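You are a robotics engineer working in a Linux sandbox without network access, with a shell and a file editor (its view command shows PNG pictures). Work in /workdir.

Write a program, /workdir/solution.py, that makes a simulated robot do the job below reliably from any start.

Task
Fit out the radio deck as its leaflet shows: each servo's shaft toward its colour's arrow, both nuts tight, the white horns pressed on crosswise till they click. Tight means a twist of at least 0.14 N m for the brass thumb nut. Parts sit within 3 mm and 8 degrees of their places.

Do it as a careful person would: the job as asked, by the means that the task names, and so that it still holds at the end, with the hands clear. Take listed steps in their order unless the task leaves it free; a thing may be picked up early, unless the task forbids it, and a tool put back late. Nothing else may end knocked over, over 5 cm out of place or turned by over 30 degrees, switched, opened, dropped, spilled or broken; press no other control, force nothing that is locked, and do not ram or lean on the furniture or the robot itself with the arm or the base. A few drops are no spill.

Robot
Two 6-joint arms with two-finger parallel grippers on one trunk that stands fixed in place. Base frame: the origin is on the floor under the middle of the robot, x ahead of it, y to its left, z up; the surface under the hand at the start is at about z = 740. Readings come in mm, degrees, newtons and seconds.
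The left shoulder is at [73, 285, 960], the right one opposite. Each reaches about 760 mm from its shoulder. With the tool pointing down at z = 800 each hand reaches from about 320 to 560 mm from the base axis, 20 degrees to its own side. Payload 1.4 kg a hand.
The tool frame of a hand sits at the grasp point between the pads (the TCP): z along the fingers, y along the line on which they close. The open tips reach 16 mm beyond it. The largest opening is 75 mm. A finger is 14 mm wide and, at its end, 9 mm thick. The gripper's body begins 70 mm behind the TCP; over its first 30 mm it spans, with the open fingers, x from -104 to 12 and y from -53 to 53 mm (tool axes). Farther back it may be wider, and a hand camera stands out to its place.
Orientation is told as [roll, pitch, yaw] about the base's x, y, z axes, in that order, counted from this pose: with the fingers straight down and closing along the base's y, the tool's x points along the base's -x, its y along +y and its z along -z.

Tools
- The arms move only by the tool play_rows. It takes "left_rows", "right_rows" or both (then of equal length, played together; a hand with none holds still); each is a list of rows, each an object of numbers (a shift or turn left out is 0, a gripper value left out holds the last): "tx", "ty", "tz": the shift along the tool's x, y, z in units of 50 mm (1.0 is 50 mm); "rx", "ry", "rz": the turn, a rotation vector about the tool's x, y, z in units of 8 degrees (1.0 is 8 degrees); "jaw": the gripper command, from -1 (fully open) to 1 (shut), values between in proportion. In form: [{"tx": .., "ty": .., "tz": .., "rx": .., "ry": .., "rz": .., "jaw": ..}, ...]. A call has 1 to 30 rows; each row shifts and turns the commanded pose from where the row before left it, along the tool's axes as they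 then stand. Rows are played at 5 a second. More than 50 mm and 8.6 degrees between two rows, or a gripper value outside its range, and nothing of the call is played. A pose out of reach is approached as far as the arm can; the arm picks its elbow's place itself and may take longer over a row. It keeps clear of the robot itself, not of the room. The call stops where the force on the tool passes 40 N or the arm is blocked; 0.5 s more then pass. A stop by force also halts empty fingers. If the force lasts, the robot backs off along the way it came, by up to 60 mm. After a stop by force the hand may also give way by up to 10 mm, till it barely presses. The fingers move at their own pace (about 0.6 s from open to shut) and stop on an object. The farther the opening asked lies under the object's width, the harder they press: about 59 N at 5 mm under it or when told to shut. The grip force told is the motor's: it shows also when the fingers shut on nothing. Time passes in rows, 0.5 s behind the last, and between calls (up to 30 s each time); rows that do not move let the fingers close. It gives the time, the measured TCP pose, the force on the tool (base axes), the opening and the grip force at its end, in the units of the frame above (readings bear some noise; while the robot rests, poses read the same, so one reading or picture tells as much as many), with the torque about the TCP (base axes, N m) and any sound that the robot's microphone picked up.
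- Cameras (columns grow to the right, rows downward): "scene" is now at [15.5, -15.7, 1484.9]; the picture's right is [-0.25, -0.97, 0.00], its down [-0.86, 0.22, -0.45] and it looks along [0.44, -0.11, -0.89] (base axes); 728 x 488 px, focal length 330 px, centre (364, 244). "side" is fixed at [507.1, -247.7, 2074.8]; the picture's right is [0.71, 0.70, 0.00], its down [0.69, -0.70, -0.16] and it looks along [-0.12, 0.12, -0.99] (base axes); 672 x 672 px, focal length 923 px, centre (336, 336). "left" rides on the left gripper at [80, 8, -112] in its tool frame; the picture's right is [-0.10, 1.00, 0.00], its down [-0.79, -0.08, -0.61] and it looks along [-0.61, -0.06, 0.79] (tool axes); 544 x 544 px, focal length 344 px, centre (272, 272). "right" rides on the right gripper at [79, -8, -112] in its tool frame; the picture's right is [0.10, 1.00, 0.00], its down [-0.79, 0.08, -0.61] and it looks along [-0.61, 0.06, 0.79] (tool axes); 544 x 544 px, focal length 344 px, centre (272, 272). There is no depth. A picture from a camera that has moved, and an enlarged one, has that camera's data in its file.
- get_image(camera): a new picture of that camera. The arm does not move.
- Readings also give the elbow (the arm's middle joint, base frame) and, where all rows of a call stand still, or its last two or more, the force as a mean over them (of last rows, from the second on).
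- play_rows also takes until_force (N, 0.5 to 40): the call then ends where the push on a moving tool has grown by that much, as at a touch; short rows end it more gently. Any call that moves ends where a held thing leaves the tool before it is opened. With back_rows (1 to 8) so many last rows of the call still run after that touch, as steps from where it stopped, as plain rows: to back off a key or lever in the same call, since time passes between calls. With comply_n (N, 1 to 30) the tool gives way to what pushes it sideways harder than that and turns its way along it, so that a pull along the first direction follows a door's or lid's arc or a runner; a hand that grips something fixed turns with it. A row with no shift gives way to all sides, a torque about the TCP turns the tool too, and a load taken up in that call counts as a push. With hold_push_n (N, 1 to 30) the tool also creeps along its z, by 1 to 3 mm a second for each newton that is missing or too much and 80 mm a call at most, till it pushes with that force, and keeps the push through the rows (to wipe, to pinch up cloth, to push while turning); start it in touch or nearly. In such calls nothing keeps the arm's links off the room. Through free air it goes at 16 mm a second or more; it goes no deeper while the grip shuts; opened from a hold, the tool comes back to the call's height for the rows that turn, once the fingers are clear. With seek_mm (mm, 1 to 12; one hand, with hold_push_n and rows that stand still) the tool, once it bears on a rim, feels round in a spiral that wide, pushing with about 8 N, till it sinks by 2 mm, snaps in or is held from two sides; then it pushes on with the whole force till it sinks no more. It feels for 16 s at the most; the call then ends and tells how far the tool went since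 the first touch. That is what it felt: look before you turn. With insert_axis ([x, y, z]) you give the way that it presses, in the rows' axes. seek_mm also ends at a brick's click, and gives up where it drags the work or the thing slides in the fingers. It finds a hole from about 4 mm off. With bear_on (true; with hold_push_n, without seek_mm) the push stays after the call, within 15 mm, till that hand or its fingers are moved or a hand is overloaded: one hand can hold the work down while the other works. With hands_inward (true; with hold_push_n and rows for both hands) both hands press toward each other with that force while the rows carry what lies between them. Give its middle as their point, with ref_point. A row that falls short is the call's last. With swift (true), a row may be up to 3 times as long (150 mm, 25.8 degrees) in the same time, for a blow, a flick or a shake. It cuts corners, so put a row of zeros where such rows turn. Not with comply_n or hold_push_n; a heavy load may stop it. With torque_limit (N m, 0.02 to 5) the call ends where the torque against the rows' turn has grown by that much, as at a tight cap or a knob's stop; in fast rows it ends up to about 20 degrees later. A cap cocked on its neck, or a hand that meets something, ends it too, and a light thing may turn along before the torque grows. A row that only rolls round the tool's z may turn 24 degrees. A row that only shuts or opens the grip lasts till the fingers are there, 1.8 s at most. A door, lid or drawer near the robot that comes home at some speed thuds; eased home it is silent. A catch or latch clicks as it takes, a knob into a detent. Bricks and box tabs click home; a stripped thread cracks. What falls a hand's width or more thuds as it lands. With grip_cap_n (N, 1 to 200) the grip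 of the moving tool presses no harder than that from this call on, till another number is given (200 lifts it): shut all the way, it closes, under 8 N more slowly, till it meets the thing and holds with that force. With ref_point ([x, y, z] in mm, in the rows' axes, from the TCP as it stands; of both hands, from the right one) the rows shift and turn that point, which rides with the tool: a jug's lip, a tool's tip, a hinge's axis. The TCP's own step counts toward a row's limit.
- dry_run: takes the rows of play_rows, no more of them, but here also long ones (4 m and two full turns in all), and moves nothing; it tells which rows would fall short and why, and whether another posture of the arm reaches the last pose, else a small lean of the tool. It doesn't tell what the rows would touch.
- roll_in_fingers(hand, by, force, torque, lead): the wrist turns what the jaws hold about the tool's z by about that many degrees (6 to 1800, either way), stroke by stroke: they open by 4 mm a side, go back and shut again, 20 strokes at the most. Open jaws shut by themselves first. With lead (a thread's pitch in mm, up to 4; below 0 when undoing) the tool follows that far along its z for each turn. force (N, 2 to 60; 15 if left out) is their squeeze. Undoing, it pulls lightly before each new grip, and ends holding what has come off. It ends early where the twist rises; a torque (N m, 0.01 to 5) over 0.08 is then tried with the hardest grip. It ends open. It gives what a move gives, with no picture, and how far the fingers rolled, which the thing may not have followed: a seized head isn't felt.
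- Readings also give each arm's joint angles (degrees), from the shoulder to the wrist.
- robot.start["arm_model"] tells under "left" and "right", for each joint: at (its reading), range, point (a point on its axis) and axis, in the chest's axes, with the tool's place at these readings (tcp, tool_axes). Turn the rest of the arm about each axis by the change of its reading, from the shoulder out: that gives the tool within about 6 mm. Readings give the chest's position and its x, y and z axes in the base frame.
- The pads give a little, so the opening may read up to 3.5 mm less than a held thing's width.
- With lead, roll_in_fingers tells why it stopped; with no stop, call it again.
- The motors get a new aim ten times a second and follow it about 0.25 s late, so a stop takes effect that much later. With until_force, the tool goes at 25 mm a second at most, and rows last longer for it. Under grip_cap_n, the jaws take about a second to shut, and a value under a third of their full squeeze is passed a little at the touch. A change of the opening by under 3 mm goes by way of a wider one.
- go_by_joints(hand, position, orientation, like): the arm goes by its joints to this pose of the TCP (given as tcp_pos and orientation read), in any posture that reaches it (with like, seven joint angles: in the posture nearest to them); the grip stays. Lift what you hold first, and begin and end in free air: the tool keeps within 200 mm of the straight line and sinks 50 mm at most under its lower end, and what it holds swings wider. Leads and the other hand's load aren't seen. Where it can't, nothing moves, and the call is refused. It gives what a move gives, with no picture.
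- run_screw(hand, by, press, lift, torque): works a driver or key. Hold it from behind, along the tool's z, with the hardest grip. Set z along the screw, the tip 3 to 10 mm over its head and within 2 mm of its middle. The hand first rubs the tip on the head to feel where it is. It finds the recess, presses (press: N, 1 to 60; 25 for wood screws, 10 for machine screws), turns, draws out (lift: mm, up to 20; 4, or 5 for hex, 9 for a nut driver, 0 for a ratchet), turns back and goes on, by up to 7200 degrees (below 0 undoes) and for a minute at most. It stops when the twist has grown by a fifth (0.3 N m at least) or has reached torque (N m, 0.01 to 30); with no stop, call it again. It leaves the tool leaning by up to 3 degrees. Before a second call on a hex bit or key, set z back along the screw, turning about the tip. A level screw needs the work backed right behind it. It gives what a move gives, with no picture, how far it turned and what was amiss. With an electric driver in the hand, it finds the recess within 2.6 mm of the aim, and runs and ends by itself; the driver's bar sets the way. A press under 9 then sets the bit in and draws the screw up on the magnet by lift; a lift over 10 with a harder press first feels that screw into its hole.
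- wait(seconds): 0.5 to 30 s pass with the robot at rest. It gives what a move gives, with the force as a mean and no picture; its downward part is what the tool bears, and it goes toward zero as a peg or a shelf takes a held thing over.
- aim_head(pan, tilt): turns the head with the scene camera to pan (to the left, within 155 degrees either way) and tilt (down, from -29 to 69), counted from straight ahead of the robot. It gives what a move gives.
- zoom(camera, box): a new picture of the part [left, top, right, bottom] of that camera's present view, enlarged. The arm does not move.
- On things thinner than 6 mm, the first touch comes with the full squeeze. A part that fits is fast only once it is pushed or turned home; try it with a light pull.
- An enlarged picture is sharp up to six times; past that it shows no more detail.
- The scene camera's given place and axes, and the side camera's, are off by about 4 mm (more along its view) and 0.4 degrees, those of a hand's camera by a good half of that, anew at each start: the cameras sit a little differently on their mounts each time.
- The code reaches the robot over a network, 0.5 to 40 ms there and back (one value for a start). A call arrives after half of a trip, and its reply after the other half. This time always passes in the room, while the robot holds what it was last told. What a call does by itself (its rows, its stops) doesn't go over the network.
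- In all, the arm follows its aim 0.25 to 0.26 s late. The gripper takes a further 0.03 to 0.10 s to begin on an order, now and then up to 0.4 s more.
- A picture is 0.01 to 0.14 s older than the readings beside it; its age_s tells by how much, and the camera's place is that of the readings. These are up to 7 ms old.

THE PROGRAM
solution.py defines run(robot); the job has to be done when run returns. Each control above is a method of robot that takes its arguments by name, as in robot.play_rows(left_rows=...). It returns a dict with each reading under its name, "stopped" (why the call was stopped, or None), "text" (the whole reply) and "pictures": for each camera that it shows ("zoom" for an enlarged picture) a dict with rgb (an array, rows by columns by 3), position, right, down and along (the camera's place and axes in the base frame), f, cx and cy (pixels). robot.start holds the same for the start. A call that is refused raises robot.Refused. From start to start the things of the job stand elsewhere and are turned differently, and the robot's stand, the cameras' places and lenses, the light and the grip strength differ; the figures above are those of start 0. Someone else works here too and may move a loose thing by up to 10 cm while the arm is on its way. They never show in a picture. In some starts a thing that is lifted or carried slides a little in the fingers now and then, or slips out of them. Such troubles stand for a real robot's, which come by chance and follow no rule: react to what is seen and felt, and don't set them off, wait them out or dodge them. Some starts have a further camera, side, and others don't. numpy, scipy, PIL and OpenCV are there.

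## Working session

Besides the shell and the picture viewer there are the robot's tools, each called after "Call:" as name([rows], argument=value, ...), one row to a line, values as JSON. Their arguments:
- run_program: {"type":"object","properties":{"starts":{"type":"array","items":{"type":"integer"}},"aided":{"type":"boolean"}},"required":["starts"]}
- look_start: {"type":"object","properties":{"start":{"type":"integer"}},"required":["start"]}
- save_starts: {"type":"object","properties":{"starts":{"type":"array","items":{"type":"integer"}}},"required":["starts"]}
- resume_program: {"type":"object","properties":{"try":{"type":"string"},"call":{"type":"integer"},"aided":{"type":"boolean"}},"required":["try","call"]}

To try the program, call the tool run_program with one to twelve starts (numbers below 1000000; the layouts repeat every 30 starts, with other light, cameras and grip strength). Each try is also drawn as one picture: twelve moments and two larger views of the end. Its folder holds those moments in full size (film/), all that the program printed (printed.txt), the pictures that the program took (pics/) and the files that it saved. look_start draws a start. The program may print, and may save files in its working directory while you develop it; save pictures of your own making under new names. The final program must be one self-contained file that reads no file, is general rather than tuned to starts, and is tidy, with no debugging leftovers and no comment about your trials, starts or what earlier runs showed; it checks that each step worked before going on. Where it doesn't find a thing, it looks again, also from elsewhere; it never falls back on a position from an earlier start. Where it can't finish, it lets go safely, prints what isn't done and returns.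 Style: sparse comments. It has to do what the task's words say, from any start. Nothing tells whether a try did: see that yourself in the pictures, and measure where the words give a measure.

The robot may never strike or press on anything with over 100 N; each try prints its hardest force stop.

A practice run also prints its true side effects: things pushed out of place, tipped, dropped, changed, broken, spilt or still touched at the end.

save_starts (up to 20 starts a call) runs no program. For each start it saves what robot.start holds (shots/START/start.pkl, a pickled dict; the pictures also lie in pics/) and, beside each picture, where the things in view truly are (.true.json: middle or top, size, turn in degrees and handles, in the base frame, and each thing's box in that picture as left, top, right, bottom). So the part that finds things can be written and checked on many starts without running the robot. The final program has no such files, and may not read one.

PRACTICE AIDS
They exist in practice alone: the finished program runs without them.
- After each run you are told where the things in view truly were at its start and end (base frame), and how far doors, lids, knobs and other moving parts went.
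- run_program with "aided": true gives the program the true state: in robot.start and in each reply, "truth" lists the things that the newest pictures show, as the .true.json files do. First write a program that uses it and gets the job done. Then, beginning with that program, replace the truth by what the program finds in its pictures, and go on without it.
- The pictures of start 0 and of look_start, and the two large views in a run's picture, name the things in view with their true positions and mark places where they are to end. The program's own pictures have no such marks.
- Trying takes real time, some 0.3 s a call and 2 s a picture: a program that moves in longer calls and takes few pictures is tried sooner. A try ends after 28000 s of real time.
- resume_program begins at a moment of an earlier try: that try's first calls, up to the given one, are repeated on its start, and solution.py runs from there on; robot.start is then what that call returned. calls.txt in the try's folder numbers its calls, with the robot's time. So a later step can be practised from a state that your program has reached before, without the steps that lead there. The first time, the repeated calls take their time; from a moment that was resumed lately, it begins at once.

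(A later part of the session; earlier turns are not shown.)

```bash
cd /workdir; cat src/c_vision.py src/d_kin.py src/e_arm.py
```

```text
# ---------------------------------------------------------------- pictures

COLOURS = ["grey", "black", "white", "red", "green", "blue", "yellow", "wood"]


def shades(smooth):
    """How much there is of each of COLOURS, in steps that make a clear edge; the first is always nil."""
    L = np.log(smooth ** 2 / 255 + 8)
    r, g, b = np.moveaxis(L, -1, 0)
    return np.stack([0 * r, -L.max(-1) / 0.25, L.min(-1) / 0.05, (r - g) / 0.3, (g - r) / 0.25, (b - r) / 0.3,
                     (g - b) / 0.3, (r - b) / 0.1], -1)


class View:
    """One picture; pose is the camera's place in the room, screens are (shape, pose in the camera) in front."""

    def __init__(self, picture, pose=None, screens=()):
        self.rgb = picture["rgb"]
        self.f, self.centre = picture["f"], np.array([picture["cx"], picture["cy"]]) - 0.5
        self.size = np.array(self.rgb.shape[1::-1])
        axes = np.c_[picture["right"], picture["down"], picture["along"]]
        self.told = frame(picture["position"], Rotation.from_matrix(axes).as_matrix())
        self.pose = self.told if pose is None else pose
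        self.screens = list(screens)
        self.smooth = cv2.GaussianBlur(np.sqrt(self.rgb.astype(np.float32) * 255), (0, 0), 0.7)

    def pixels(self, P):
        return self.centre + self.f * P[..., :2] / np.maximum(P[..., 2:], 1.0)

    def rays(self, uv):
        uv = np.asarray(uv, float)
        return np.concatenate([(uv - self.centre) / self.f, np.ones(uv.shape[:-1] + (1,))], -1)

    def ground(self, uv, z):
        d = self.rays(uv) @ self.pose[:3, :3].T
        return self.pose[:3, 3] + d * (z - self.pose[2, 3]) / np.minimum(d[..., 2:], -0.05)

    def inside(self, uv, border=2):
        return ((uv >= border) & (uv < self.size - 1 - border)).all(-1)


def hidden(P, shape, T, margin):
    """Which of the camera-frame points P lie behind the shape at pose T."""
    eye, rays = inv(T)[:3, 3], P @ T[:3, :3]
    out = np.zeros(len(P), bool)
    for solid in shape:
        if not solid.mark and len(P):
            near, far = solid.span(eye, rays, margin)
            out |= (near < far) & (near < 0.999) & (far > 0)
    return out


def outline(view, shape, T, screens, spacing=4.0):
    """Points on the visible contours of a shape, with their inward normals in the picture and their colours."""
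    eye = inv(T)[:3, 3]
    A, B, owner = [], [], []
    for k, solid in enumerate(shape):
        if solid.colour and not (solid.mark and eye[2] < solid.middle[2]):
            a, b, n1, n2 = solid.edges.transpose(1, 0, 2)
            rim = (((eye - a) * n1).sum(1) > 0) != (((eye - a) * n2).sum(1) > 0)
            A.append(a[rim]), B.append(b[rim]), owner.append(np.full(rim.sum(), k))
    A, B, owner = map(np.concatenate, (A, B, owner))
    depth = np.maximum(np.minimum(apply(T, A)[:, 2], apply(T, B)[:, 2]), 80)
    length = norm(np.cross(B - A, A - eye)) / norm(A - eye) * view.f / depth
    count = np.where(length > 1.0, np.ceil(length / spacing), 0).astype(int)
    i = np.repeat(np.arange(len(A)), count)
    t = (np.arange(len(i)) - np.repeat(np.cumsum(count) - count, count) + 0.5) / count[i]
    P, along, owner = A[i] + t[:, None] * (B - A)[i], (B - A)[i], owner[i]
    colours = np.array([COLOURS.index(solid.colour or "grey") for solid in shape])[owner]
    inward = np.cross(along, P - eye)
    inward *= (np.sign((inward * (np.array([solid.middle for solid in shape])[owner] - P)).sum(1)) / norm(inward))[:, None]
    Q = apply(T, P)
    keep = view.inside(view.pixels(Q), 3) & (Q[:, 2] > 30)
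    keep[keep] = ~hidden(Q[keep], shape, T, -0.15)
    for other, pose in screens:
        keep[keep] = ~hidden(Q[keep], other, pose, 0.7)
    for k, solid in enumerate(shape):
        twins = keep & (colours == COLOURS.index(solid.colour or "grey")) & (owner != k)
        if solid.colour and not solid.mark and twins.any():
            twins &= ~np.array([other.mark for other in shape])[owner]
            near, far = solid.span(eye, P[twins] - 0.3 * inward[twins] - eye)
            keep[twins] = near > far
    normal = (inward[keep] @ T[:3, :3].T)[:, :2]
    return P[keep], normal / norm(normal)[:, None], colours[keep]


def edge_candidates(view, uv, normal, colours, reach, keep=4):
    """The best edges across each contour point that have its colour inside: their distances (px) and weights."""
    s = np.arange(-reach - 3, reach + 4, dtype=np.float32)
    line = uv[:, None] + s[:, None] * normal[:, None]
    profile = 0
    for k in (-1.2, 0, 1.2):
        at = (line + k * (normal[:, ::-1] * (1, -1))[:, None]).astype(np.float32)
        profile = profile + cv2.remap(view.smooth, at[..., 0], at[..., 1], cv2.INTER_LINEAR,
                                      borderMode=cv2.BORDER_REPLICATE) / 3
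    g = norm(profile[:, 3:-1] - profile[:, 1:-3])
    left, mid, right = g[:, :-2], g[:, 1:-1], g[:, 2:]
    shade = shades(profile)[np.arange(len(uv)), :, colours]
    fits = np.clip(shade[:, 5:-1] - shade[:, 1:-5] + (colours == 0)[:, None], 0, 1)
    where = s[3:-3] + 0.5 * (left - right) / np.minimum(left - 2 * mid + right, -1e-3)
    weight = np.where((mid >= left) & (mid > right) & (mid > 4), fits * mid ** 2 / (mid ** 2 + 15.0 ** 2), 0)
    best = np.argsort(-weight, axis=1)[:, :keep]
    return np.take_along_axis(where, best, 1), np.take_along_axis(weight, best, 1)


def fit_edges(view, shape, T0, sigma, reach, screens=(), start=None, axes=np.eye(3)):
    """Refines a pose in the camera's frame. sigma: how far it may lie from T0, along and about the given axes.

    Gives the pose, the share of its contour that was found, and what the picture tells of it (6 x 6)."""
    basis = np.kron(np.eye(2), axes)
    prior = basis @ np.diag(1 / np.asarray(sigma, float) ** 2) @ basis.T
    T = T0 if start is None else start
    screens = view.screens + list(screens)
    scale = view.f / np.clip(T[2, 3], 120, 2000)
    grain = np.hypot(0.5, 0.12 * scale)
    reach = max(5 * grain, reach * scale)
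    while True:
        P, normal, colours = outline(view, shape, T, screens)
        if len(P) < 8:
            return T, 0.0, np.zeros((6, 6))
        uv0 = view.pixels(apply(T, P))
        where, weight = edge_candidates(view, uv0, normal, colours, int(np.ceil(reach)))
        final = reach <= 5 * grain
        for width in np.geomspace(reach * 0.6, 1.4 * grain if final else reach * 0.25, 5):
            Q = apply(T, P)
            uv = view.pixels(Q)
            d = where - ((uv - uv0) * normal).sum(1)[:, None]
            like = weight * np.exp(-0.5 * (d / width) ** 2)
            like /= like.sum(1, keepdims=True) + 0.15
            w = like.sum(1)
            r = (like * d).sum(1) / (w + 1e-9)
            g = np.c_[normal * view.f, -((uv - view.centre) * normal).sum(1)] / Q[:, 2:] @ T[:3, :3]
            J = np.c_[g, np.radians(np.cross(P, g))]
            w = w * min(1.0, 30 / len(P)) / max(grain, 0.4 * width) ** 2
            H = J.T @ (J * w[:, None])
            T = T @ step(np.linalg.solve(H + prior, J.T @ (w * r) - prior @ offset(inv(T0) @ T)))
        if final:
            return T, float(((np.abs(d) < 2.5 * grain) & (weight > 0.08)).any(1).mean()), H
        reach = max(5 * grain, reach * 0.45)


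def search(view, shape, T0, shift, spin, axes=np.eye(3), keep=3):
    """Likely poses in the camera's frame, slid along the first two axes and turned about the third."""
    radius = max(norm(solid.points).max() for solid in shape)
    cell = max(0.8, radius / 60, shift / 25, T0[2, 3] / view.f)
    k = min(1.0, T0[2, 3] / view.f / cell)
    small = cv2.GaussianBlur(cv2.resize(view.smooth, None, fx=k, fy=k, interpolation=cv2.INTER_AREA), (0, 0), 0.9)
    gy, gx = np.gradient(small, axis=(0, 1))
    tensor = np.stack([gx * gx, 2 * gx * gy, gy * gy]).sum(-1)
    slopes = np.gradient(shades(small), axis=(1, 0))
    slides = 1.3 * cell * np.arange(-int(shift / cell / 1.3), int(shift / cell / 1.3) + 1)
    slides = np.stack(np.meshgrid(slides, slides), -1).reshape(-1, 2) @ axes[:, :2].T
    turns = int(spin * radius / cell / 130 + 0.5)
    tried = []
    for angle in np.linspace(-spin, spin, 2 * turns + 1) if turns else [0]:
        T = T0 @ frame(R=turn(axes[:, 2], angle))
        P, normal, colours = outline(view, shape, T, [], 2.5 * max(1.0, len(shape) / 6) / k)
        Q = apply(T, P) + (slides @ T0[:3, :3].T)[:, None]
        uv = view.pixels(Q)
        u, v = np.moveaxis(np.clip((uv + 0.5) * k, 0, np.array(small.shape[1::-1]) - 1).astype(int), -1, 0)
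        xx, xy, yy = tensor[:, v, u]
        nx, ny = normal.T
        across = xx * nx * nx + xy * nx * ny + yy * ny * ny
        fits = np.clip(6 * (slopes[0][v, u, colours] * nx + slopes[1][v, u, colours] * ny) + (colours == 0), 0, 1)
        score = (view.inside(uv) * fits * across ** 2 / ((xx + yy + 3.0 ** 2) * (xx + yy + 1e-6))).sum(1) / (len(P) + 5)
        tried += [(score[i], T0 @ frame(slides[i], turn(axes[:, 2], angle))) for i in np.argsort(-score)[:12]]
    best = []
    for score, T in sorted(tried, key=lambda way: -way[0]):
        apart = [offset(inv(other) @ T) for _, other in best]
        if all(norm(d[:3]) + np.radians(norm(d[3:])) * radius / 2 > 4 * cell for d in apart):
            best.append((score, T))
        if len(best) == keep or score < 0.75 * best[0][0]:
            break
    return [T for _, T in best]


# ---------------------------------------------------------------- arm geometry

BASE = {"right": np.array([60.0, -300.0, 960.0]), "left": np.array([60.0, 300.0, 960.0])}
SHOULDER, UPPER, FORE, CRANK, WRIST = 20.0, 264.0, 252.3, 13.76, 73.9
TOOL = np.array([43.8, 0.0, 166.5])
LOWEST = np.array([-148, -88, CRANK + 12, -88, -88, -118])
HIGHEST = np.array([148, 118, 175, 88, 88, 118])


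def links(hand, q):
    """Elbow, wrist and tool for joint angles counted as on the right arm, the fifth from its middle."""
    a, b = np.radians([q[1], q[1] + q[2] - CRANK])
    plane = turn((0, 0, 1), q[0])
    elbow = BASE[hand] + plane @ [SHOULDER + UPPER * np.sin(a), 0, UPPER * np.cos(a)]
    W = plane @ turn((0, 1, 0), q[1] + q[2] + q[3] - 180)
    wrist = elbow + plane @ [FORE * np.sin(b), 0, FORE * np.cos(b)] - WRIST * W[:, 2]
    R = W @ turn((1, 0, 0), -q[4]) @ turn((0, 0, 1), -q[5]) @ DOWN
    return elbow, frame(wrist, W), frame(wrist + R @ TOOL, R)


def forward(hand, q):
    return links(hand, q)[2]


def leeway(q):
    """Degrees to the nearest joint stop or to the stretched elbow; below zero out of reach."""
    return min((q - LOWEST).min(), (HIGHEST - q).min())


def joints(hand, T):
    """Joint angles for one pose or a stack of poses."""
    R = T[..., :3, :3]
    w = T[..., :3, 3] - R @ TOOL - BASE[hand]
    q1 = np.arctan2(w[..., 1], w[..., 0])
    out = np.stack([np.cos(q1), np.sin(q1), 0 * q1], -1)
    side = np.stack([-np.sin(q1), np.cos(q1), 0 * q1], -1)
    z = R[..., 2]
    pitch = np.arctan2(-(z * out).sum(-1), -z[..., 2])
    q5 = -np.arcsin(np.clip((z * side).sum(-1), -1, 1))
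    q6 = np.arctan2((R[..., 0] * side).sum(-1), (R[..., 1] * side).sum(-1))
    r = (w * out).sum(-1) - SHOULDER + WRIST * np.sin(pitch)
    h = w[..., 2] + WRIST * np.cos(pitch)
    bend = np.arccos(np.clip((r * r + h * h - UPPER ** 2 - FORE ** 2) / (2 * UPPER * FORE), -1, 1))
    q2 = np.arctan2(r, h) - np.arctan2(FORE * np.sin(bend), UPPER + FORE * np.cos(bend))
    q3 = bend + np.radians(CRANK)
    return np.degrees(np.stack([q1, q2, q3, np.pi + pitch - q2 - q3, q5, q6], -1))


# ---------------------------------------------------------------- one arm

class Trouble(Exception):
    """A step did not work."""


def bend(q, errors):
    """How far the links lie from their motors' readings: fixed offsets and the sag under their weight."""
    a, b, c = np.radians([q[1], q[1] + q[2] - CRANK, q[1] + q[2] + q[3]])
    levers = np.cumsum([140 * np.sin(c), FORE * np.sin(b), UPPER * np.sin(a)]) / (100, 250, 400)
    return errors[:6] + np.r_[0, errors[6:10] * np.r_[levers[::-1], np.sin(np.radians(q[4]))], 0]


def between(A, B, mm=35.0, degrees=7.0):
    """Evenly spaced poses from A to B, without A."""
    shift, spin = B[:3, 3] - A[:3, 3], offset(inv(A) @ B)[3:]
    n = int(max(1, np.ceil(norm(shift) / mm), np.ceil(norm(spin) / degrees)))
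    return [frame(A[:3, 3] + shift * k / n, A[:3, :3] @ turn(spin, k / n)) for k in range(1, n + 1)]


class Arm:
    """Poses are true ones, as far as they are known; only read and aim are in the motors' terms."""

    def __init__(self, robot, hand):
        self.robot, self.hand = robot, hand
        self.errors = np.zeros(10)
        self.sightings, self.heard = [], []
        self.part = self.held = self.grasp = None
        self.parked = self.adrift = self.mounted = False
        self.take(robot.start)
        self.aim = self.read
        self.camera = View(robot.start["pictures"][hand])
        self.mount = inv(self.read) @ self.camera.told

    def take(self, reply):
        get = lambda name: reply[f"{self.hand}_{name}"]
        R = Rotation.from_euler("xyz", get("orientation"), degrees=True).as_matrix()
        self.read = frame(get("tcp_pos"), R @ DOWN)
        self.q = joints(self.hand, self.read)
        self.width, self.twist = get("grip_width"), get("wrist_torque")[2]
        lines = reply.get("text", "").split("\n")
        self.stopped = reply.get("stopped") or any("out of reach" in line for line in lines)
        self.heard += [line for line in lines if line.startswith("heard")]

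    @property
    def pose(self):
        return forward(self.hand, self.q + bend(self.q, self.errors))

    @property
    def lead(self):
        """How far the aim lies under the tool: about 2 N for each mm."""
        return self.read[2, 3] - self.aim[2, 3]

    def command(self, T):
        true = q = joints(self.hand, T)
        for _ in range(2):
            q = true - bend(q, self.errors)
        return forward(self.hand, np.clip(q, LOWEST + (1, 1, -4, 1, 1, 1), HIGHEST - 1))

    def play(self, aims, opening=None, **options):
        """Plays motor poses; gives whether all of them ran."""
        aims = [T for A, B in zip([self.aim] + aims, aims) for T in between(A, B, 48, 8.4)]
        for first in range(0, len(aims), 30):
            rows = []
            for T in aims[first:first + 30]:
                v = offset(inv(self.aim) @ T) / (50, 50, 50, 8, 8, 8)
                rows.append(dict(zip(("tx", "ty", "tz", "rx", "ry", "rz"), v.tolist())))
                if opening is not None:
                    rows[-1]["jaw"] = float(np.clip(1 - opening / 37.5, -1, 1))
                self.aim = T
            self.take(self.robot.play_rows(**{f"{self.hand}_rows": rows}, **options))
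            if self.stopped:
                self.aim, self.adrift = self.read, True
                return False
        return True

    def follow(self, path, opening=None):
        """Goes through free air, and takes the chance to learn where the robot's own aim lies."""
        if not self.play([self.command(T) for T in path], opening):
            raise Trouble(f"the {self.hand} arm was stopped on its way")
        miss = offset(inv(self.aim) @ self.read)
        self.aim = self.aim @ step(miss * (1.0 if self.adrift or norm(miss) > 8 else 0.25))
        self.adrift = False

    def move(self, T, opening=None, mm=35.0, **options):
        return self.play(between(self.aim, self.command(T), mm), opening, **options)

    def nudge(self, T, mm=10.0, **options):
        """Moves the aim by as much as the tool lies from T."""
        goal = self.command(T)
        aim = frame(self.aim[:3, 3] + goal[:3, 3] - self.read[:3, 3], self.aim[:3, :3] @ self.read[:3, :3].T @ goal[:3, :3])
        return self.play(between(self.aim, aim, mm), **options)

    def grip(self, opening, **options):
        self.play([self.aim], opening, **options)

    def settle(self, T, tolerance=0.5, tries=6, axes=np.eye(3)):
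        """Works the tool to T against the joints' friction."""
        goal = self.command(T)
        for _ in range(tries):
            miss = goal[:3, 3] - self.read[:3, 3]
            spin = offset(inv(self.read) @ goal)[3:]
            if norm(axes @ miss) < tolerance and norm(spin) < tolerance:
                return True
            self.play([frame(self.aim[:3, 3] + 0.6 * miss, self.aim[:3, :3] @ turn(spin, 0.6))])
        return False

    def creep(self, T, down=1.5, lead=4.5):
        """A small step down that keeps the tool in line with T; lead bounds how hard it pushes."""
        goal, here = self.command(raised(T, self.pose[2, 3] - down - T[2, 3])), self.read[:3, 3]
        p = self.aim[:3, 3] + np.r_[0.5 * (goal[:2, 3] - here[:2]), -down]
        R = self.aim[:3, :3] @ turn(offset(inv(self.read) @ goal)[3:], 0.5)
        R = self.read[:3, :3] @ turn(np.clip(offset(frame(R=self.read[:3, :3].T @ R))[3:], -1.5, 1.5), 1)
        self.play([frame(np.clip(p, here - (5, 5, lead), here + 5), R)])

    def lower(self, T, lead=9.0):
        """Creeps down to T, or till the tool rests on something; gives the height that is left."""
        for _ in range(25):
            height = self.pose[2, 3] - T[2, 3]
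            if height < 0.7:
                break
            if self.lead > lead - 0.3:
                self.relax()
                break
            self.creep(T, np.clip(height + max(0, 2 - self.lead), 1.2, 3), lead)
        return self.pose[2, 3] - T[2, 3]

    def relax(self):
        self.play([raised(self.read, -1)])

    def screens(self):
        tool = inv(self.mount)
        return [(FINGERS[side], tool @ flat(0, side * self.width / 2)) for side in (-1, 1)] + [(PALM, tool)]

    def look(self, points=None, least=150):
        """A picture from the hand, enlarged around the given points."""
        camera = self.pose @ self.mount
        if points is None:
            picture = self.robot.get_image(camera=self.hand)["pictures"][self.hand]
        else:
            whole = self.camera
            uv = np.clip(whole.pixels(apply(inv(camera), points)), 0, whole.size)
            half = np.clip(np.ptp(uv, axis=0).max() + 30, least, whole.size.min()) / 2
            middle = np.clip((uv.min(0) + uv.max(0)) / 2, half, whole.size - half)
            box = np.r_[np.ceil(middle - half), np.floor(middle + half)]
            picture = self.robot.zoom(camera=self.hand, box=box.tolist())["pictures"]["zoom"]
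        return View(picture, camera, self.screens())

    def find_mount(self):
        """Places the camera on the hand by where it sees the open fingertips."""
        shape = [Solid(solid.points + (0, side * 37.5, 0), solid.colour)
                 for side in (-1, 1) for solid in FINGERS[side]] + PALM
        view = self.look(apply(self.pose, [(0, -46, 16), (0, 46, 16), (-30, 0, -15)]))
        view.screens = []
        T, found, _ = fit_edges(view, shape, inv(self.mount), (2, 2, 2.5, 0.15, 0.15, 0.15), 5)
        if found > 0.75:
            self.mount = inv(T)
        return found > 0.75


def calibrate(arm, deck, deck_too):
    """Fits the arm's errors, and if asked the deck's place, to its sightings of the deck."""
    spread = np.array([1, 1.5, 1.5, 1.5, 2.5, 2.5, 0.7, 0.7, 1, 0.7])
    noise = np.diag([0.7, 0.7, 0.5, 0.15, 0.15, 0.15]) ** 2
    weights = [np.linalg.cholesky(np.linalg.inv(np.linalg.inv(H + 1e-4 * np.eye(6)) + noise)).T
               for _, _, H in arm.sightings]

    def place(x):
        return flat(x[0], x[1], TABLE, x[2]) if deck_too else deck

    def misfit(x):
        return np.concatenate([x[3:] / spread] + [
            W @ offset(inv(forward(arm.hand, q + bend(q, x[3:])) @ arm.mount @ T) @ place(x))
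            for (q, T, _), W in zip(arm.sightings, weights)])

    x = np.r_[deck[:2, 3], yaw_of(deck), arm.errors]
    for loss in ("linear", "soft_l1"):
        x = least_squares(misfit, x, loss=loss, f_scale=2.0, max_nfev=10).x
    arm.errors = x[3:]
    return place(x)
```

```bash
cd /workdir; cat src/f_room.py src/g_parts.py src/h_bench.py
```

```text
# ---------------------------------------------------------------- keeping clear

def wire(solid, spacing=5.0):
    return np.vstack([np.linspace(a, b, int(norm(b - a) / spacing) + 2) for a, b, _, _ in solid.edges])


FINGER = Solid([(x, y, z) for z, xs, ys in ((16, (-7, 6), (0, 4)), (-54, (-74, 7), (0, 27))) for x in xs for y in ys])
HAND = [block(116, 106, -100, -68, -46), block(104, 80, -70, -54, -46), block(30, 30, -128, -96, 82)]
FINGER_WIRE, HAND_WIRE = wire(FINGER, 6), np.vstack([wire(solid, 25) for solid in HAND])
WRIST_WIRE = np.array([(x, y, z) for x in (30, 92) for y, z in disc(34, n=10)])


def arm_points(hand, q):
    """Points and radii that cover the arm behind its fingers."""
    elbow, wrist, tool = links(hand, q)
    balls = np.vstack([apply(tool, [(-TOOL[0], 0, z) for z in (-110, -140, -170)]),
                       np.linspace(apply(wrist, (0, 0, WRIST)), elbow, 6)])
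    points = np.vstack([apply(tool, HAND_WIRE), apply(wrist, WRIST_WIRE)])
    return np.vstack([balls, points]), np.r_[[31] * 3, [40] * 6, np.zeros(len(points))]


class Obstacles:
    def __init__(self, walls, things):
        """Both are lists of (solid, pose); only things are small enough to poke into the hand."""
        planes = [np.c_[n := solid.planes[:, :3] @ T[:3, :3].T, solid.planes[:, 3] - n @ T[:3, 3]]
                  for solid, T in walls + things]
        self.planes = np.vstack(planes)
        self.firsts = np.cumsum([0] + [len(p) for p in planes[:-1]])
        self.points = np.vstack([apply(T, wire(solid)) for solid, T in things] + [np.zeros((1, 3))])

    def gap(self, P):
        return np.maximum.reduceat(P @ self.planes[:, :3].T + self.planes[:, 3], self.firsts, axis=1).min(1)

    def gaps(self, hand, T, opening):
        """How far the fingers, and how far the rest of the arm, stay from everything."""
        finger = FINGER_WIRE + (0, opening / 2, 0)
        fingers = self.gap(apply(T, np.vstack([finger, finger * (1, -1, 1)]))).min()
        P, radii = arm_points(hand, joints(hand, T))
        rest = (self.gap(P) - radii).min()
        near = apply(inv(T), self.points[norm(self.points - T[:3, 3]) < 170])
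        if len(near):
            rest = min(rest, *(solid.gap(near).min() for solid in HAND))
            near[:, 1] = np.abs(near[:, 1]) - opening / 2
            fingers = min(fingers, FINGER.gap(near).min())
        return fingers, rest


STAND = [(block(320, 880, 770, 850), frame()),
         *[(prism(disc(62, *base[:2], 8), 850, 1010), frame()) for base in BASE.values()]]

# The workplace, counted from the horn holder's foot.
SURFACE = block(4000, 4000, -100, 0)
WALLS = [block(4000, 500, -100, 2000, y=-345 - 250),
         Solid([(x, y, z) for x, z in ((40, 0), (230, 270), (600, 270), (600, 0)) for y in (-900, 900)]),
         block(500, 4000, -100, 2000, x=230 + 250)]
FITTINGS = [block(36, 170, 0, 12), *[block(4, 4, 12, 17.5, y=y) for y in (-60, 0, 60)],
            block(100, 100, 0, 12, -190, 340), block(64, 64, 0, 100, -190, 340), block(24, 190, 95, 112, -190, 350),
            block(38, 38, 100, 154, -190, 340), block(50, 210, 0, 40, -25, 330)]
WORK_AREA = np.array([[-345, -350], [33, 280]])

DECK_BULK = [block(224, 130, 0, 9), block(210, 120, 9, DECK_TOP),
             *[block(5, 5, DECK_TOP, STUD_TOP, BED_X, y) for y in (-STUD_Y, STUD_Y)],
             *[block(55, 31, DECK_TOP, DECK_TOP + 6, BED_X, y) for y in (-BED_Y, BED_Y)]]


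# ---------------------------------------------------------------- parts and how to hold them

class Grasp:
    """tool: the hand's pose in the part's frame, once the part lies flat between the pads."""

    def __init__(self, yaw, width, tip, top, cost=0.0, lean=0, roll=0, along=0):
        self.width, self.lean, self.roll, self.along = width, lean, roll, along
        self.cost = cost + min((lean / 12) ** 2, abs(lean) / 6) + abs(roll) / 3 + abs(along) / 6
        R = turn((0, 1, 0), -lean) @ DOWN
        tip += 6.5 * np.sin(np.radians(abs(lean)))
        beyond = max((top - tip) / 2, 1.5) / np.cos(np.radians(lean))
        tips = np.r_[R[0, 2] * beyond + along, 0, tip]
        self.tool = flat(yaw=yaw) @ frame(tips - 16 * R[:, 2], R)
        lift = max(0, (width / 2 + 6) * np.sin(np.radians(abs(roll))) - (tip - 2))
        self.entry = flat(yaw=yaw) @ frame(tips + (0, 0, lift), turn((1, 0, 0), roll) @ R) @ flat(z=-16)
        self.sound = tip + lift + width / 2 * np.sin(np.radians(abs(roll))) < top - 2


def grasps(yaws, width, tip, top, cost=0.0, alongs=(0,), deep=None):
    """All ways to take a part by one pair of sides; slanted ones take it lower down, at deep."""
    found = [Grasp(yaw, width, deep if roll and deep else tip, top, cost, lean, roll, along)
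             for yaw in yaws for lean in range(-35, 50, 5) for roll in (0, -8, 8, -16, 16, -25, 25, -35, 35)
             for along in alongs if not roll or lean % 10 == 0]
    return [grasp for grasp in found if grasp.sound]


class Kind:
    """patch: the colour by which it is first noticed, that patch's size, and how far it may lie from the middle."""

    def __init__(self, name, shape, bulk, ways, period, patch, count=1):
        self.name, self.shape, self.bulk, self.period = name, shape, bulk, period
        self.patch, self.count = patch, count
        self.grasps = sorted(ways, key=lambda grasp: grasp.cost)
        self.corners = np.vstack([solid.points for solid in bulk])
        self.radius, self.height = norm(self.corners[:, :2]).max(), self.corners[:, 2].max()


LENGTHWAYS, CROSSWAYS = (0, 180), (90, -90)
SERVO_GRASPS = grasps(CROSSWAYS, 20, 27, 36, alongs=(0, -10, 10), deep=20) + grasps(LENGTHWAYS, 40, 28.5, 36, 1.5)
BOX_GRASPS = grasps(LENGTHWAYS, 24, 11, 24, alongs=(0, -14, 14)) + grasps(CROSSWAYS, 48, 11, 24, 0.5)
SERVOS = {colour: Kind(colour + " servo", servo_shape(colour),
                       [block(20, 40, 0, 36.5), block(18, 54, 24, 27.5), block(12, 12, 36, 46, y=10)],
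                       SERVO_GRASPS, 360, (colour, 40, 22)) for colour in SLOTS}
RECEIVER = Kind("receiver", box_shape("grey"), [block(48, 24, 0, 24)], BOX_GRASPS, 180, ("white", 28, 16))
BATTERY = Kind("battery", box_shape("blue"), [block(48, 24, 0, 24)], BOX_GRASPS, 180, ("blue", 44, 24))
STRAP = Kind("strap", strap_shape(), [block(16, 116, 0, 6), block(16, 28, 6, 14)],
             grasps(CROSSWAYS, 16, 2.5, 14, alongs=(0, -9, 9)) + grasps(LENGTHWAYS, 28, 7.5, 14, 2), 180, ("black", 45, 50))
NUT = Kind("nut", nut_shape(), [prism(disc(11, n=8), 0, 10)], grasps(range(0, 360, 15), 21.4, 2, 10), 15, ("yellow", 22, 10), 2)
HORN = Kind("horn", horn_shape(), [block(36, 12, 0, 9.5)],
            grasps(CROSSWAYS, 36, 2, 9.5) + grasps(LENGTHWAYS, 12.2, 2, 9.5, 2.5), 180, ("white", 18, 12), 3)
KINDS = [*SERVOS.values(), BATTERY, RECEIVER, STRAP, NUT, HORN]


class Part:
    def __init__(self, kind, pose):
        self.kind, self.pose, self.fitted = kind, pose, False
        self.failed = []


class Place:
    """pose: in the deck's frame. A part meets the rim that high above it, and is surely in that deep under the rim."""

    def __init__(self, name, kind, pose, rim, deep):
        self.name, self.kind, self.pose, self.rim, self.deep = name, kind, pose, rim, deep
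        self.part, self.done, self.height = None, False, rim - 3


def places():
    """In the leaflet's order."""
    return [*(Place(f"{colour} servo", SERVOS[colour], flat(x, 0, DECK_TOP - 25.3, 90 - 90 * side), 25.3, 3.5)
              for colour, (x, side) in SLOTS.items()),
            Place("receiver", RECEIVER, flat(BED_X, BED_Y, DECK_TOP), 6, 3.5),
            Place("battery", BATTERY, flat(BED_X, -BED_Y, DECK_TOP), 6, 3.5),
            Place("strap", STRAP, flat(BED_X, 0, DECK_TOP + 24), 14, 3.5),
            *(Place(f"nut by the {name}", NUT, flat(BED_X, side * STUD_Y, DECK_TOP + 30), 8, 1.5)
              for name, side in (("receiver", 1), ("battery", -1))),
            *(Place(f"horn on the {colour} servo", HORN, flat(x, 10 * side, DECK_TOP + 13.8), 7, 2.5)
              for colour, (x, side) in SLOTS.items())]


# ---------------------------------------------------------------- planning and moving about

CRUISE = TABLE + 150
HANDICAP = {"right": 0, "left": 3}
PARKED = {"right": np.array([5.0, -35, 75, 75, 0, 0]), "left": np.array([25.0, -35, 75, 75, 0, 0])}


def joint_path(hand, A, B):
    a, b = joints(hand, A), joints(hand, B)
    n = int(np.ceil(max(np.abs(b - a).max() / 7, 1)))
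    while True:
        path = [forward(hand, q) for q in np.linspace(a, b, n + 1)]
        steps = np.array([offset(inv(P) @ Q) for P, Q in zip(path, path[1:])])
        if norm(steps[:, :3]).max() < 36 and norm(steps[:, 3:]).max() < 7.5:
            return path[1:]
        n += 1 + n // 5


def above(T, z):
    return raised(T, max(0.0, z - T[2, 3]))


class Bench:
    """What is known of the workplace, and safe ways through it."""

    def __init__(self, robot):
        self.robot = robot
        self.arms = [Arm(robot, "right"), Arm(robot, "left")]
        self.room = self.deck = self.hint = None
        self.parts = []

    def things(self, *without):
        things = [] if self.deck is None else [*((solid, self.room) for solid in FITTINGS),
                                               *((solid, self.deck) for solid in DECK_BULK)]
        carried = [arm.part for arm in self.arms]
        return things + [(solid, part.pose) for part in self.parts if part not in (*without, *carried)
                         for solid in part.kind.bulk]

    def obstacles(self, *without):
        walls = [] if self.deck is None else [(solid, self.room) for solid in WALLS]
        return Obstacles(STAND + [(SURFACE, flat(z=TABLE))] + walls, self.things(*without))

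    @staticmethod
    def strain(hand, T, opening, obstacles):
        """How awkward it is to bring the hand down to T."""
        room = leeway(joints(hand, T))
        if room < 2 or leeway(joints(hand, above(T, CRUISE))) < 0:
            return np.inf
        fingers, rest = obstacles.gaps(hand, raised(T, 2), opening)
        if fingers < 1.2 or rest < 4:
            return np.inf
        return max(0, 10 - room) / 3 + max(0, 3.5 - fingers) * 2 + max(0, 15 - rest) ** 2 / 10

    def route(self, arm, T, opening):
        start, obstacles = arm.pose, self.obstacles()
        inward = np.array([380.0, 0.35 * BASE[arm.hand][1], 0.0])
        best = -np.inf, None
        for z, pull_a, pull_b in itertools.product((CRUISE, CRUISE + 55), (0, 0.5), (0, 0.5)):
            A, B = above(start, z), above(T, z)
            A2, B2 = (shifted(P, (inward - P[:3, 3]) * (pull, pull, 0)) for P, pull in ((A, pull_a), (B, pull_b)))
            if min(leeway(joints(arm.hand, P)) for P in (A2, B2)) < -3:
                continue
            middle = between(A, A2) + joint_path(arm.hand, A2, B2) + between(B2, B)
            middle = [forward(arm.hand, np.clip(joints(arm.hand, P), LOWEST, HIGHEST)) for P in middle]
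            gap = min(min(obstacles.gaps(arm.hand, P, opening)) for P in middle)
            gap -= min(12, *(min(obstacles.gaps(arm.hand, P, opening)) for P in (A, B))) + 1e-3 * len(middle)
            if gap > best[0]:
                best = gap, between(start, A) + middle + between(B, T)
            if gap > -1:
                break
        if best[1] is None:
            raise Trouble("no way for the arm")
        path = best[1]
        return [P for P, Q in zip(path, [start] + path) if norm(offset(inv(Q) @ P)) > 0.5] or [T]

    def travel(self, arm, T, opening=None):
        for other in self.arms:
            if other is not arm:
                self.park(other)
        arm.parked = False
        arm.follow(self.route(arm, T, max(arm.width, opening or 0)), opening)

    def park(self, arm):
        if not arm.parked:
            arm.follow(self.route(arm, forward(arm.hand, PARKED[arm.hand]), arm.width))
            arm.parked = True

    def ways_to_take(self, arm, part, grasps, limit):
        obstacles = self.obstacles(part, *self.riders(part))
        for grasp in grasps:
            if grasp.cost > limit():
                return
            T = part.pose @ grasp.entry
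            cost, opening = min((self.strain(arm.hand, T, grasp.width + play, obstacles) + extra, grasp.width + play)
                                for play, extra in ((14, 0), (7, 1)))
            if cost < np.inf:
                cost += sum(3 / (1 + norm(offset(inv(grasp.entry) @ other.entry)) / 10) for other in part.failed)
                yield cost + grasp.cost + HANDICAP[arm.hand], grasp, opening

    def riders(self, part):
        return [other for other in self.parts if other is not part and not other.fitted
                and other.pose[2, 3] > part.pose[2, 3] + 3
                and min(solid.gap(apply(inv(part.pose) @ other.pose, (0, 0, 0))) for solid in part.kind.bulk) < 8]

    def plan_direct(self, part, goals):
        """The cheapest (cost, arm, grasp, opening, goal) that takes the part straight to a goal."""
        best, obstacles, known = [np.inf], self.obstacles(part), {}
        grasps = [g for g in part.kind.grasps if not g.roll and not g.along]
        for arm in self.arms:
            for cost, grasp, opening in self.ways_to_take(arm, part, grasps, lambda: best[0]):
                for goal in goals:
                    T = goal @ grasp.tool
                    key = arm.hand, *T[:3].round(1).ravel(), grasp.width
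                    if key not in known:
                        twist = abs(joints(arm.hand, T)[5]) / 120
                        known[key] = self.strain(arm.hand, T, grasp.width + 5, obstacles) + twist
                    if cost + known[key] < best[0]:
                        best = [cost + known[key], arm, grasp, opening, goal]
        return best

    def plan_take(self, part):
        best = [np.inf]
        for arm in self.arms:
            for cost, grasp, opening in self.ways_to_take(arm, part, part.kind.grasps, lambda: best[0]):
                if cost < best[0]:
                    best = [cost, arm, grasp, opening]
        return best

    def free_spots(self, part):
        """Places on the table with room around them, the roomy and handy ones first."""
        (x0, y0), (x1, y1) = WORK_AREA + np.outer((1, -1), (1, 1)) * (part.kind.radius + 20)
        grid = apply(self.room, [(x, y, 3) for x in np.arange(x0, x1, 15) for y in np.arange(y0, y1, 15)])
        points = self.obstacles(part).points
        room = np.array([norm(points[:, :2] - p[:2]).min() for p in grid]) - part.kind.radius
        on_deck = DECK_BULK[0].gap(apply(inv(self.deck), grid)) < 0
        worth = np.minimum(room, 45) - norm(grid[:, :2] - (420, -150)) / 15
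        return [grid[i, :2] for i in np.argsort(-worth) if room[i] > 10 and not on_deck[i]]

    def plan_rest(self, arm, part, grasp, goals):
        """The cheapest (cost, pose) to set the part down so that it can be taken again, straight to a goal if given."""
        obstacles, best = self.obstacles(part), [np.inf, None]
        onward = [(other, g) for other in self.arms for g in part.kind.grasps if not (g.roll or g.along or g.lean % 10)]
        onward = [(cost, other, g) for other, g in onward if (cost := g.cost + HANDICAP[other.hand] + min(
            (self.strain(other.hand, goal @ g.tool, g.width + 5, obstacles) for goal in goals[::1 + len(goals) // 9]),
            default=0)) < np.inf]
        onward = sorted(onward, key=lambda way: way[0])[:6]
        for rank, spot in enumerate(self.free_spots(part)):
            if not onward or rank / 10 + onward[0][0] > best[0]:
                break
            for yaw in range(0, 360, 30):
                P = flat(*spot, TABLE, yaw)
                cost = rank / 10 + self.strain(arm.hand, P @ grasp.tool, grasp.width + 10, obstacles)
                if cost + onward[0][0] < best[0]:
                    cost += min(extra + self.strain(other.hand, P @ g.tool, g.width + 14, obstacles)
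                                + max(0, 25 - leeway(joints(other.hand, P @ g.tool))) / 20 for extra, other, g in onward)
                    if cost < best[0]:
                        best = [cost, P]
        return best
```

```bash
cd /workdir; cat src/i_find.py
```

```text
# ---------------------------------------------------------------- finding things

def sight(view, shape, guess, sigma, reach, screens=(), axes=np.eye(3), spin=None):
    """Finds a shape within reach (mm) of a pose in the room, and with spin (degrees) also turned that far."""
    T0 = inv(view.pose) @ guess
    if spin is None:
        fits = [fit_edges(view, shape, T0, sigma, reach, screens, axes=axes)]
    else:
        fits = [fit_edges(view, shape, T, sigma, max(1.5, reach / 8), screens, axes=axes)
                for T in search(view, shape, T0, reach, spin, axes)]
    T, found, H = max(fits, key=lambda fit: fit[1])
    return view.pose @ T, found, H


def covered(view, screens, margin):
    """The pixels behind these shapes, or within margin (px) of them."""
    mask = np.zeros(view.rgb.shape[:2], np.uint8)
    for shape, T in screens:
        for solid in shape:
            P = apply(T, solid.points)
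            if P[:, 2].max() > 20:
                P = apply(T, wire(solid, 20))
                cv2.fillConvexPoly(mask, cv2.convexHull(view.pixels(P[P[:, 2] > 15]).astype(np.int32)), 1)
    return cv2.dilate(mask, np.ones((2 * margin + 1,) * 2)) > 0


def colour_masks(view, table=None):
    """How much each pixel has of which colour, judged against the grey table; table: where that is."""
    L = np.log(view.smooth ** 2 / 255 + 8)
    light = L.mean(-1)
    if table is None:
        table = np.ptp(L, axis=-1) <= np.median(np.ptp(L, axis=-1))
    grey = np.median(L[table], axis=0)
    r, g, b = np.moveaxis(L - grey, -1, 0)
    warm, sunny = r - g, g - b
    pale = np.hypot(warm, sunny) < 0.25
    plain = np.where(table & pale & (light > grey.mean() - 0.5), light, grey.mean())
    above_usual = light - cv2.medianBlur((plain * 40).astype(np.uint8), 51) / 40
    narrow = cv2.morphologyEx(np.maximum(light, light - above_usual), cv2.MORPH_TOPHAT, np.ones((27, 27)))
    return {"red": (warm > 0.5) & (np.abs(sunny) < 0.5 * warm), "green": (warm < -0.35) & (sunny > 0),
            "blue": (sunny < -0.35) & (warm < 0.1), "yellow": (sunny > 0.55) & (np.abs(warm) < 0.5 * sunny),
            "brown": (sunny > 0.2) & (warm > 0.5 * sunny), "black": pale & (above_usual < -0.55),
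            "white": pale * np.clip(narrow / 0.2 - 0.2, 0, 1.5)}


def blobs(mask, size, least, most):
    """The middles of patches about size pixels across, the fullest first."""
    share = cv2.GaussianBlur(mask.astype(np.float32), (0, 0), size / 3)
    peaks = (share >= cv2.dilate(share, np.ones((int(size * 0.7) | 1,) * 2))) & (share > least)
    v, u = np.nonzero(peaks)
    return np.c_[u, v][np.argsort(-share[v, u])[:most]]


def facing(P, yaw, lean, distance):
    """A pose of the hand whose camera sees P, that far ahead of the fingers."""
    R = turn((0, 0, 1), yaw) @ turn((0, 1, 0), -lean) @ DOWN
    return frame(P - R @ (50 - 0.27 * distance, 0, distance), R)


def around(T, points, margin):
    return np.vstack([apply(T, points) + (x, y, 0) for x in (-margin, margin) for y in (-margin, margin)])


def in_sight(view, points, screens=()):
    """The share of these points that the picture shows."""
    P = apply(inv(view.pose), points)
    seen = view.inside(view.pixels(P), 3) & (P[:, 2] > 0)
    for shape, T in (*view.screens, *screens):
        seen &= ~hidden(P, shape, T, 1.0)
    return seen.mean()


def scale_at(view, z):
    """Pixels per mm at that height, in the upper half of the picture."""
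    return view.f / (view.pose[2, 3] - z) * 0.9


PATCH = flat(BED_X, -BED_Y, DECK_TOP)
DECK_FACE = [Solid(apply(inv(PATCH), solid.points), solid.colour, solid.mark) for solid in DECK[1:10]]


def find_deck(view):
    """Starts from the blue patch, and allows for an arm that is still some degrees off."""
    mask = colour_masks(view)["blue"] & ~covered(view, view.screens, 2)
    for uv in blobs(mask, 22 * scale_at(view, TABLE + DECK_TOP), 0.4, 4):
        for T in search(view, DECK_FACE, inv(view.pose) @ frame(view.ground(uv, TABLE + DECK_TOP)), 10, 180, keep=2):
            D, found, H = sight(view, DECK, view.pose @ T @ inv(PATCH), (10, 10, 12, 3, 3, 5), 12)
            if found > 0.8 and in_sight(view, apply(D, wire(DECK[1]))) > 0.5 and tilt_of(D) < 12:
                return D, H
    return None, None


FIRST_LOOKOUTS = [flat(x, y, z) @ frame(R=turn((0, 1, 0), -lean) @ DOWN) for x, y, z, lean in (
    (330, -180, 1000, 0), (400, -200, 1000, 15), (260, -100, 1000, 0), (300, -270, 1000, 0), (380, -50, 1020, 20))]
SIDES = ((0, 5), (55, 0), (20, 30), (-55, 0), (-20, -12))


class Eyes(Bench):
    def screens(self, view, *without):
        """What may hide other things in this picture."""
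        camera = inv(view.pose)
        return [(part.kind.shape, camera @ part.pose) for part in self.parts
                if part not in without and norm(part.pose[:3, 3] - view.pose[:3, 3]) < 330]

    def see_deck(self, arm, view, reach=6.0):
        bodies = [(part.kind.bulk[0], inv(part.pose) @ self.deck) for part in self.parts if part.fitted]
        shape = [solid for solid in DECK if not (solid.mark and any(body.gap(apply(T, solid.middle)) < 2 for body, T in bodies))]
        sigma = np.array([1, 1, 0.7, 0.25, 0.25, 0.3]) * reach
        D, found, H = sight(view, shape, self.deck, sigma, reach, self.screens(view))
        if found < 0.7:
            D, found, H = sight(view, shape, self.deck, 2 * sigma, 3 * reach, self.screens(view), spin=reach)
        if found < 0.6:
            raise Trouble("the deck is not where it was")
        arm.sightings.append((arm.q, inv(view.pose) @ D, H))
        return D

    def see_part(self, arm, part, reach, company=()):
        """Gives the part's pose as seen, and moves it there along with its company."""
        kind = part.kind
        view = arm.look(np.vstack([around(one.pose, one.kind.corners, reach) for one in (part, *company)]))
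        pose, found, _ = sight(view, kind.shape, part.pose, (3, 3, 3, 0.7, 0.7, 5), reach, self.screens(view, part),
                               spin=min(reach, kind.period / 2))
        if found < 0.6:
            self.forget(part)
            raise Trouble(f"the {kind.name} is not where it was")
        shift = pose[:3, 3] - part.pose[:3, 3]
        part.pose = flat(*pose[:2, 3], part.pose[2, 3], yaw_of(pose))
        for other in company:
            guess = shifted(other.pose, shift * (0.5, 0.5, 1))
            if in_sight(view, apply(guess, other.kind.corners)) > 0.6:
                T, found, _ = sight(view, other.kind.shape, guess, (3, 3, 1, 0.7, 0.7, 5), reach, self.screens(view, other), spin=6)
                if found > 0.75:
                    other.pose = flat(*T[:2, 3], other.pose[2, 3], yaw_of(T))
        return flat(*pose[:3, 3], yaw_of(pose))

    def see_held(self, arm, view=None, guesses=()):
        """Between the pads a part mostly slides and swings in their plane."""
        part, axes = arm.part, arm.held[:3, :3].T[:, [2, 0, 1]]
        loose, tight = (2, 2, 0.6, 2, 1, 2), (0.7, 0.7, 0.1, 0.3, 0.1, 1.0)
        found = 0
        if view is not None:
            pose, found, _ = sight(view, part.kind.shape, arm.pose @ arm.held, tight, 3, axes=axes)
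        if found < 0.75:
            view = arm.look(around(arm.pose @ arm.held, part.kind.corners, 8))
            for spin, held in itertools.product((None, 25), (arm.held, *guesses)):
                if found < 0.85:
                    T, share, _ = sight(view, part.kind.shape, arm.pose @ held, loose, 12 if spin else 3, axes=axes, spin=spin)
                    if share > found + 0.03:
                        pose, found = T, share
        if found < 0.55:
            raise Trouble(f"the {part.kind.name} is not in the fingers as it was")
        arm.held, part.pose = inv(arm.pose) @ pose, pose

    def go_and_face(self, arm, P, twist=0, lean=5, distances=(150, 220, 300)):
        """Brings the hand's camera to where it sees P, as near to the given side as there is room."""
        obstacles = self.obstacles()
        bearing = np.degrees(np.arctan2(*(P - BASE[arm.hand])[1::-1]))
        for distance, more, share in itertools.product(distances, (0, 15, 30, -15), (1, 0.4)):
            T = facing(P, bearing + twist * share, lean + more, distance)
            if T[2, 3] > CRUISE - 20 and self.strain(arm.hand, T, 75, obstacles) < 1:
                self.travel(arm, T, 75)
                return True
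        return False

    def spot_deck(self, arm):
        view = arm.look()
        D, H = find_deck(view)
        if D is not None:
            arm.sightings.append((arm.q, inv(view.pose) @ D, H))
            self.deck = calibrate(arm, D if self.deck is None else self.deck, arm is self.arms[0])
        return D is not None

    def locate_deck(self):
        arm = self.arms[0]
        for T in [None] + FIRST_LOOKOUTS:
            if T is not None:
                self.travel(arm, T, 75)
            if self.spot_deck(arm):
                self.room = flat(*self.deck[:2, 3] + (195, 95), TABLE)
                return
        raise Trouble("the deck was not found")

    def learn(self, arm):
        """Looks at the deck from several sides, to learn how far the arm lies from its readings."""
        if arm.mounted and len(arm.sightings) >= 3:
            return
        for side in SIDES:
            if self.go_and_face(arm, apply(self.deck, (0, 0, DECK_TOP)), *side):
                arm.mounted = arm.mounted or arm.find_mount()
                try:
                    self.see_deck(arm, arm.look(), 16 if len(arm.sightings) < 2 else 8)
                    self.deck = calibrate(arm, self.deck, arm is self.arms[0] and not self.parts)
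                except Trouble:
                    self.spot_deck(arm)
        if len(arm.sightings) < 2:
            raise Trouble(f"the {arm.hand} hand's camera does not find the deck")

    def locate_holder(self):
        """The horn holder tells where the walls and the other fittings are."""
        arm = self.arms[0]
        for side, y in zip(SIDES * 2, itertools.cycle((0, -70, 70))):
            if not self.go_and_face(arm, self.deck[:3, 3] + (200, y, 0), *side, (220, 300)):
                continue
            view = arm.look()
            mask = colour_masks(view)["brown"] & ~covered(view, view.screens, 3)
            mask &= covered(view, [([block(130, 400, 0, 12)], inv(view.pose) @ flat(*self.deck[:3, 3] + (220, -10, 0)))], 0)
            for uv in blobs(mask, 130 * scale_at(view, TABLE), 0.08, 2):
                guess = flat(*view.ground(uv, TABLE + 12)[:2], TABLE)
                T, found, _ = sight(view, HOLDER, guess, (5, 5, 2, 0.5, 0.5, 1.5), 60, spin=0)
                if found > 0.7 and in_sight(view, apply(T, wire(HOLDER[1]))) > 0.95:
                    self.room = flat(*T[:2, 3], TABLE)
                    return
        raise Trouble("the horn holder was not found")

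    def forget(self, part):
        self.parts.remove(part)
        self.hint = np.r_[part.pose[:2, 3], TABLE]

    def missing(self):
        return [kind for kind in KINDS if sum(part.kind is kind for part in self.parts) < kind.count]

    def footings(self, P, margin):
        """The heights at which a thing near P may lie."""
        heights = {TABLE}
        for solid, T in self.things():
            if solid.gap(np.r_[apply(inv(T), P)[:2], solid.middle[2]]) < margin and np.ptp(solid.points[:, :2], axis=0).min() > 14:
                heights.add(apply(T, solid.points)[:, 2].max())
        return sorted(heights)

    def identify(self, arm, kind, whole, uv):
        """Looks closely whether there is such a part at this place in the picture."""
        reach = kind.patch[2]
        P = whole.ground(uv, TABLE + 0.7 * kind.height)
        view = arm.look(around(frame(P), [(0, 0, 0)], kind.radius + reach), 90)
        best, screens, obstacles = (0.72, None), self.screens(view), self.obstacles()
        for z in self.footings(P, 15):
            guess = flat(*whole.ground(uv, z + 0.7 * kind.height)[:2], z)
            T, found, _ = sight(view, kind.shape, guess, (3, 3, 1.5, 0.7, 0.7, 5), reach, screens, spin=kind.period / 2)
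            found -= abs(T[2, 3] - z) / 100 + 0.1 * (z != self.footings(T[:3, 3], 0)[-1])
            T = flat(*T[:2, 3], z, yaw_of(T))
            overlap = -obstacles.gap(apply(raised(T, 1), np.vstack([wire(solid, 3) for solid in kind.bulk]))).min()
            found -= max(0, overlap) / 25
            if found > best[0] and in_sight(view, apply(T, kind.corners), screens) > 0.7:
                best = found, T
        if best[1] is not None:
            self.parts.append(Part(kind, best[1]))
        return best[1] is not None

    def scan(self, arm, thorough):
        """Adds the missing parts that the hand's camera shows."""
        view = arm.look()
        camera, pixels = inv(view.pose), np.indices(view.size).T
        ground = view.ground(pixels, TABLE + 8)[..., :2] - self.room[:2, 3]
        free = ((ground > WORK_AREA[0]) & (ground < WORK_AREA[1])).all(-1) & ~covered(view, view.screens, 4)
        table = free & ~covered(view, [(DECK, camera @ self.deck)], 3)
        if table.mean() < 0.01:
            return
        masks = colour_masks(view, table)
        for kind in self.missing():
            colour, size = kind.patch[0], kind.patch[1] * scale_at(view, TABLE)
            untried, failures = (free if thorough else table).copy(), 0
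            while kind in self.missing() and failures < 2 + 2 * thorough:
                known = [(part.kind.bulk, camera @ part.pose) for part in self.parts
                         if any(solid.colour == colour for solid in part.kind.shape)]
                known.append(([solid for solid in DECK if solid.colour == colour], camera @ self.deck))
                spots = blobs(masks[colour] * (untried & ~covered(view, known, 4)), size, 0.1, 1)
                if not len(spots):
                    break
                if in_sight(view, around(frame(view.ground(spots[0], TABLE + 15)), [(0, 0, 0)], kind.patch[1] / 3)) > 0.7:
                    failures += not self.identify(arm, kind, view, spots[0])
                untried &= norm(pixels - spots[0]) > 0.7 * size

    def survey(self):
        """Looks over the table, from more and more sides, till no part is missing."""
        arm = self.arms[0]
        spots = [self.room[:3, 3] + (x, y, 0) for x, y in ((-260, -220), (-90, -220), (-90, 20), (-90, 170), (-260, 100))]
        if self.hint is not None:
            spots = [self.hint] + sorted(spots, key=lambda P: norm(P - self.hint))
        for side in SIDES[:2] + SIDES[3:4]:
            for P in spots:
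                if self.missing() and self.go_and_face(arm, P, *side, (190, 260, 330)):
                    self.scan(arm, side != SIDES[0] or self.hint is not None)
```

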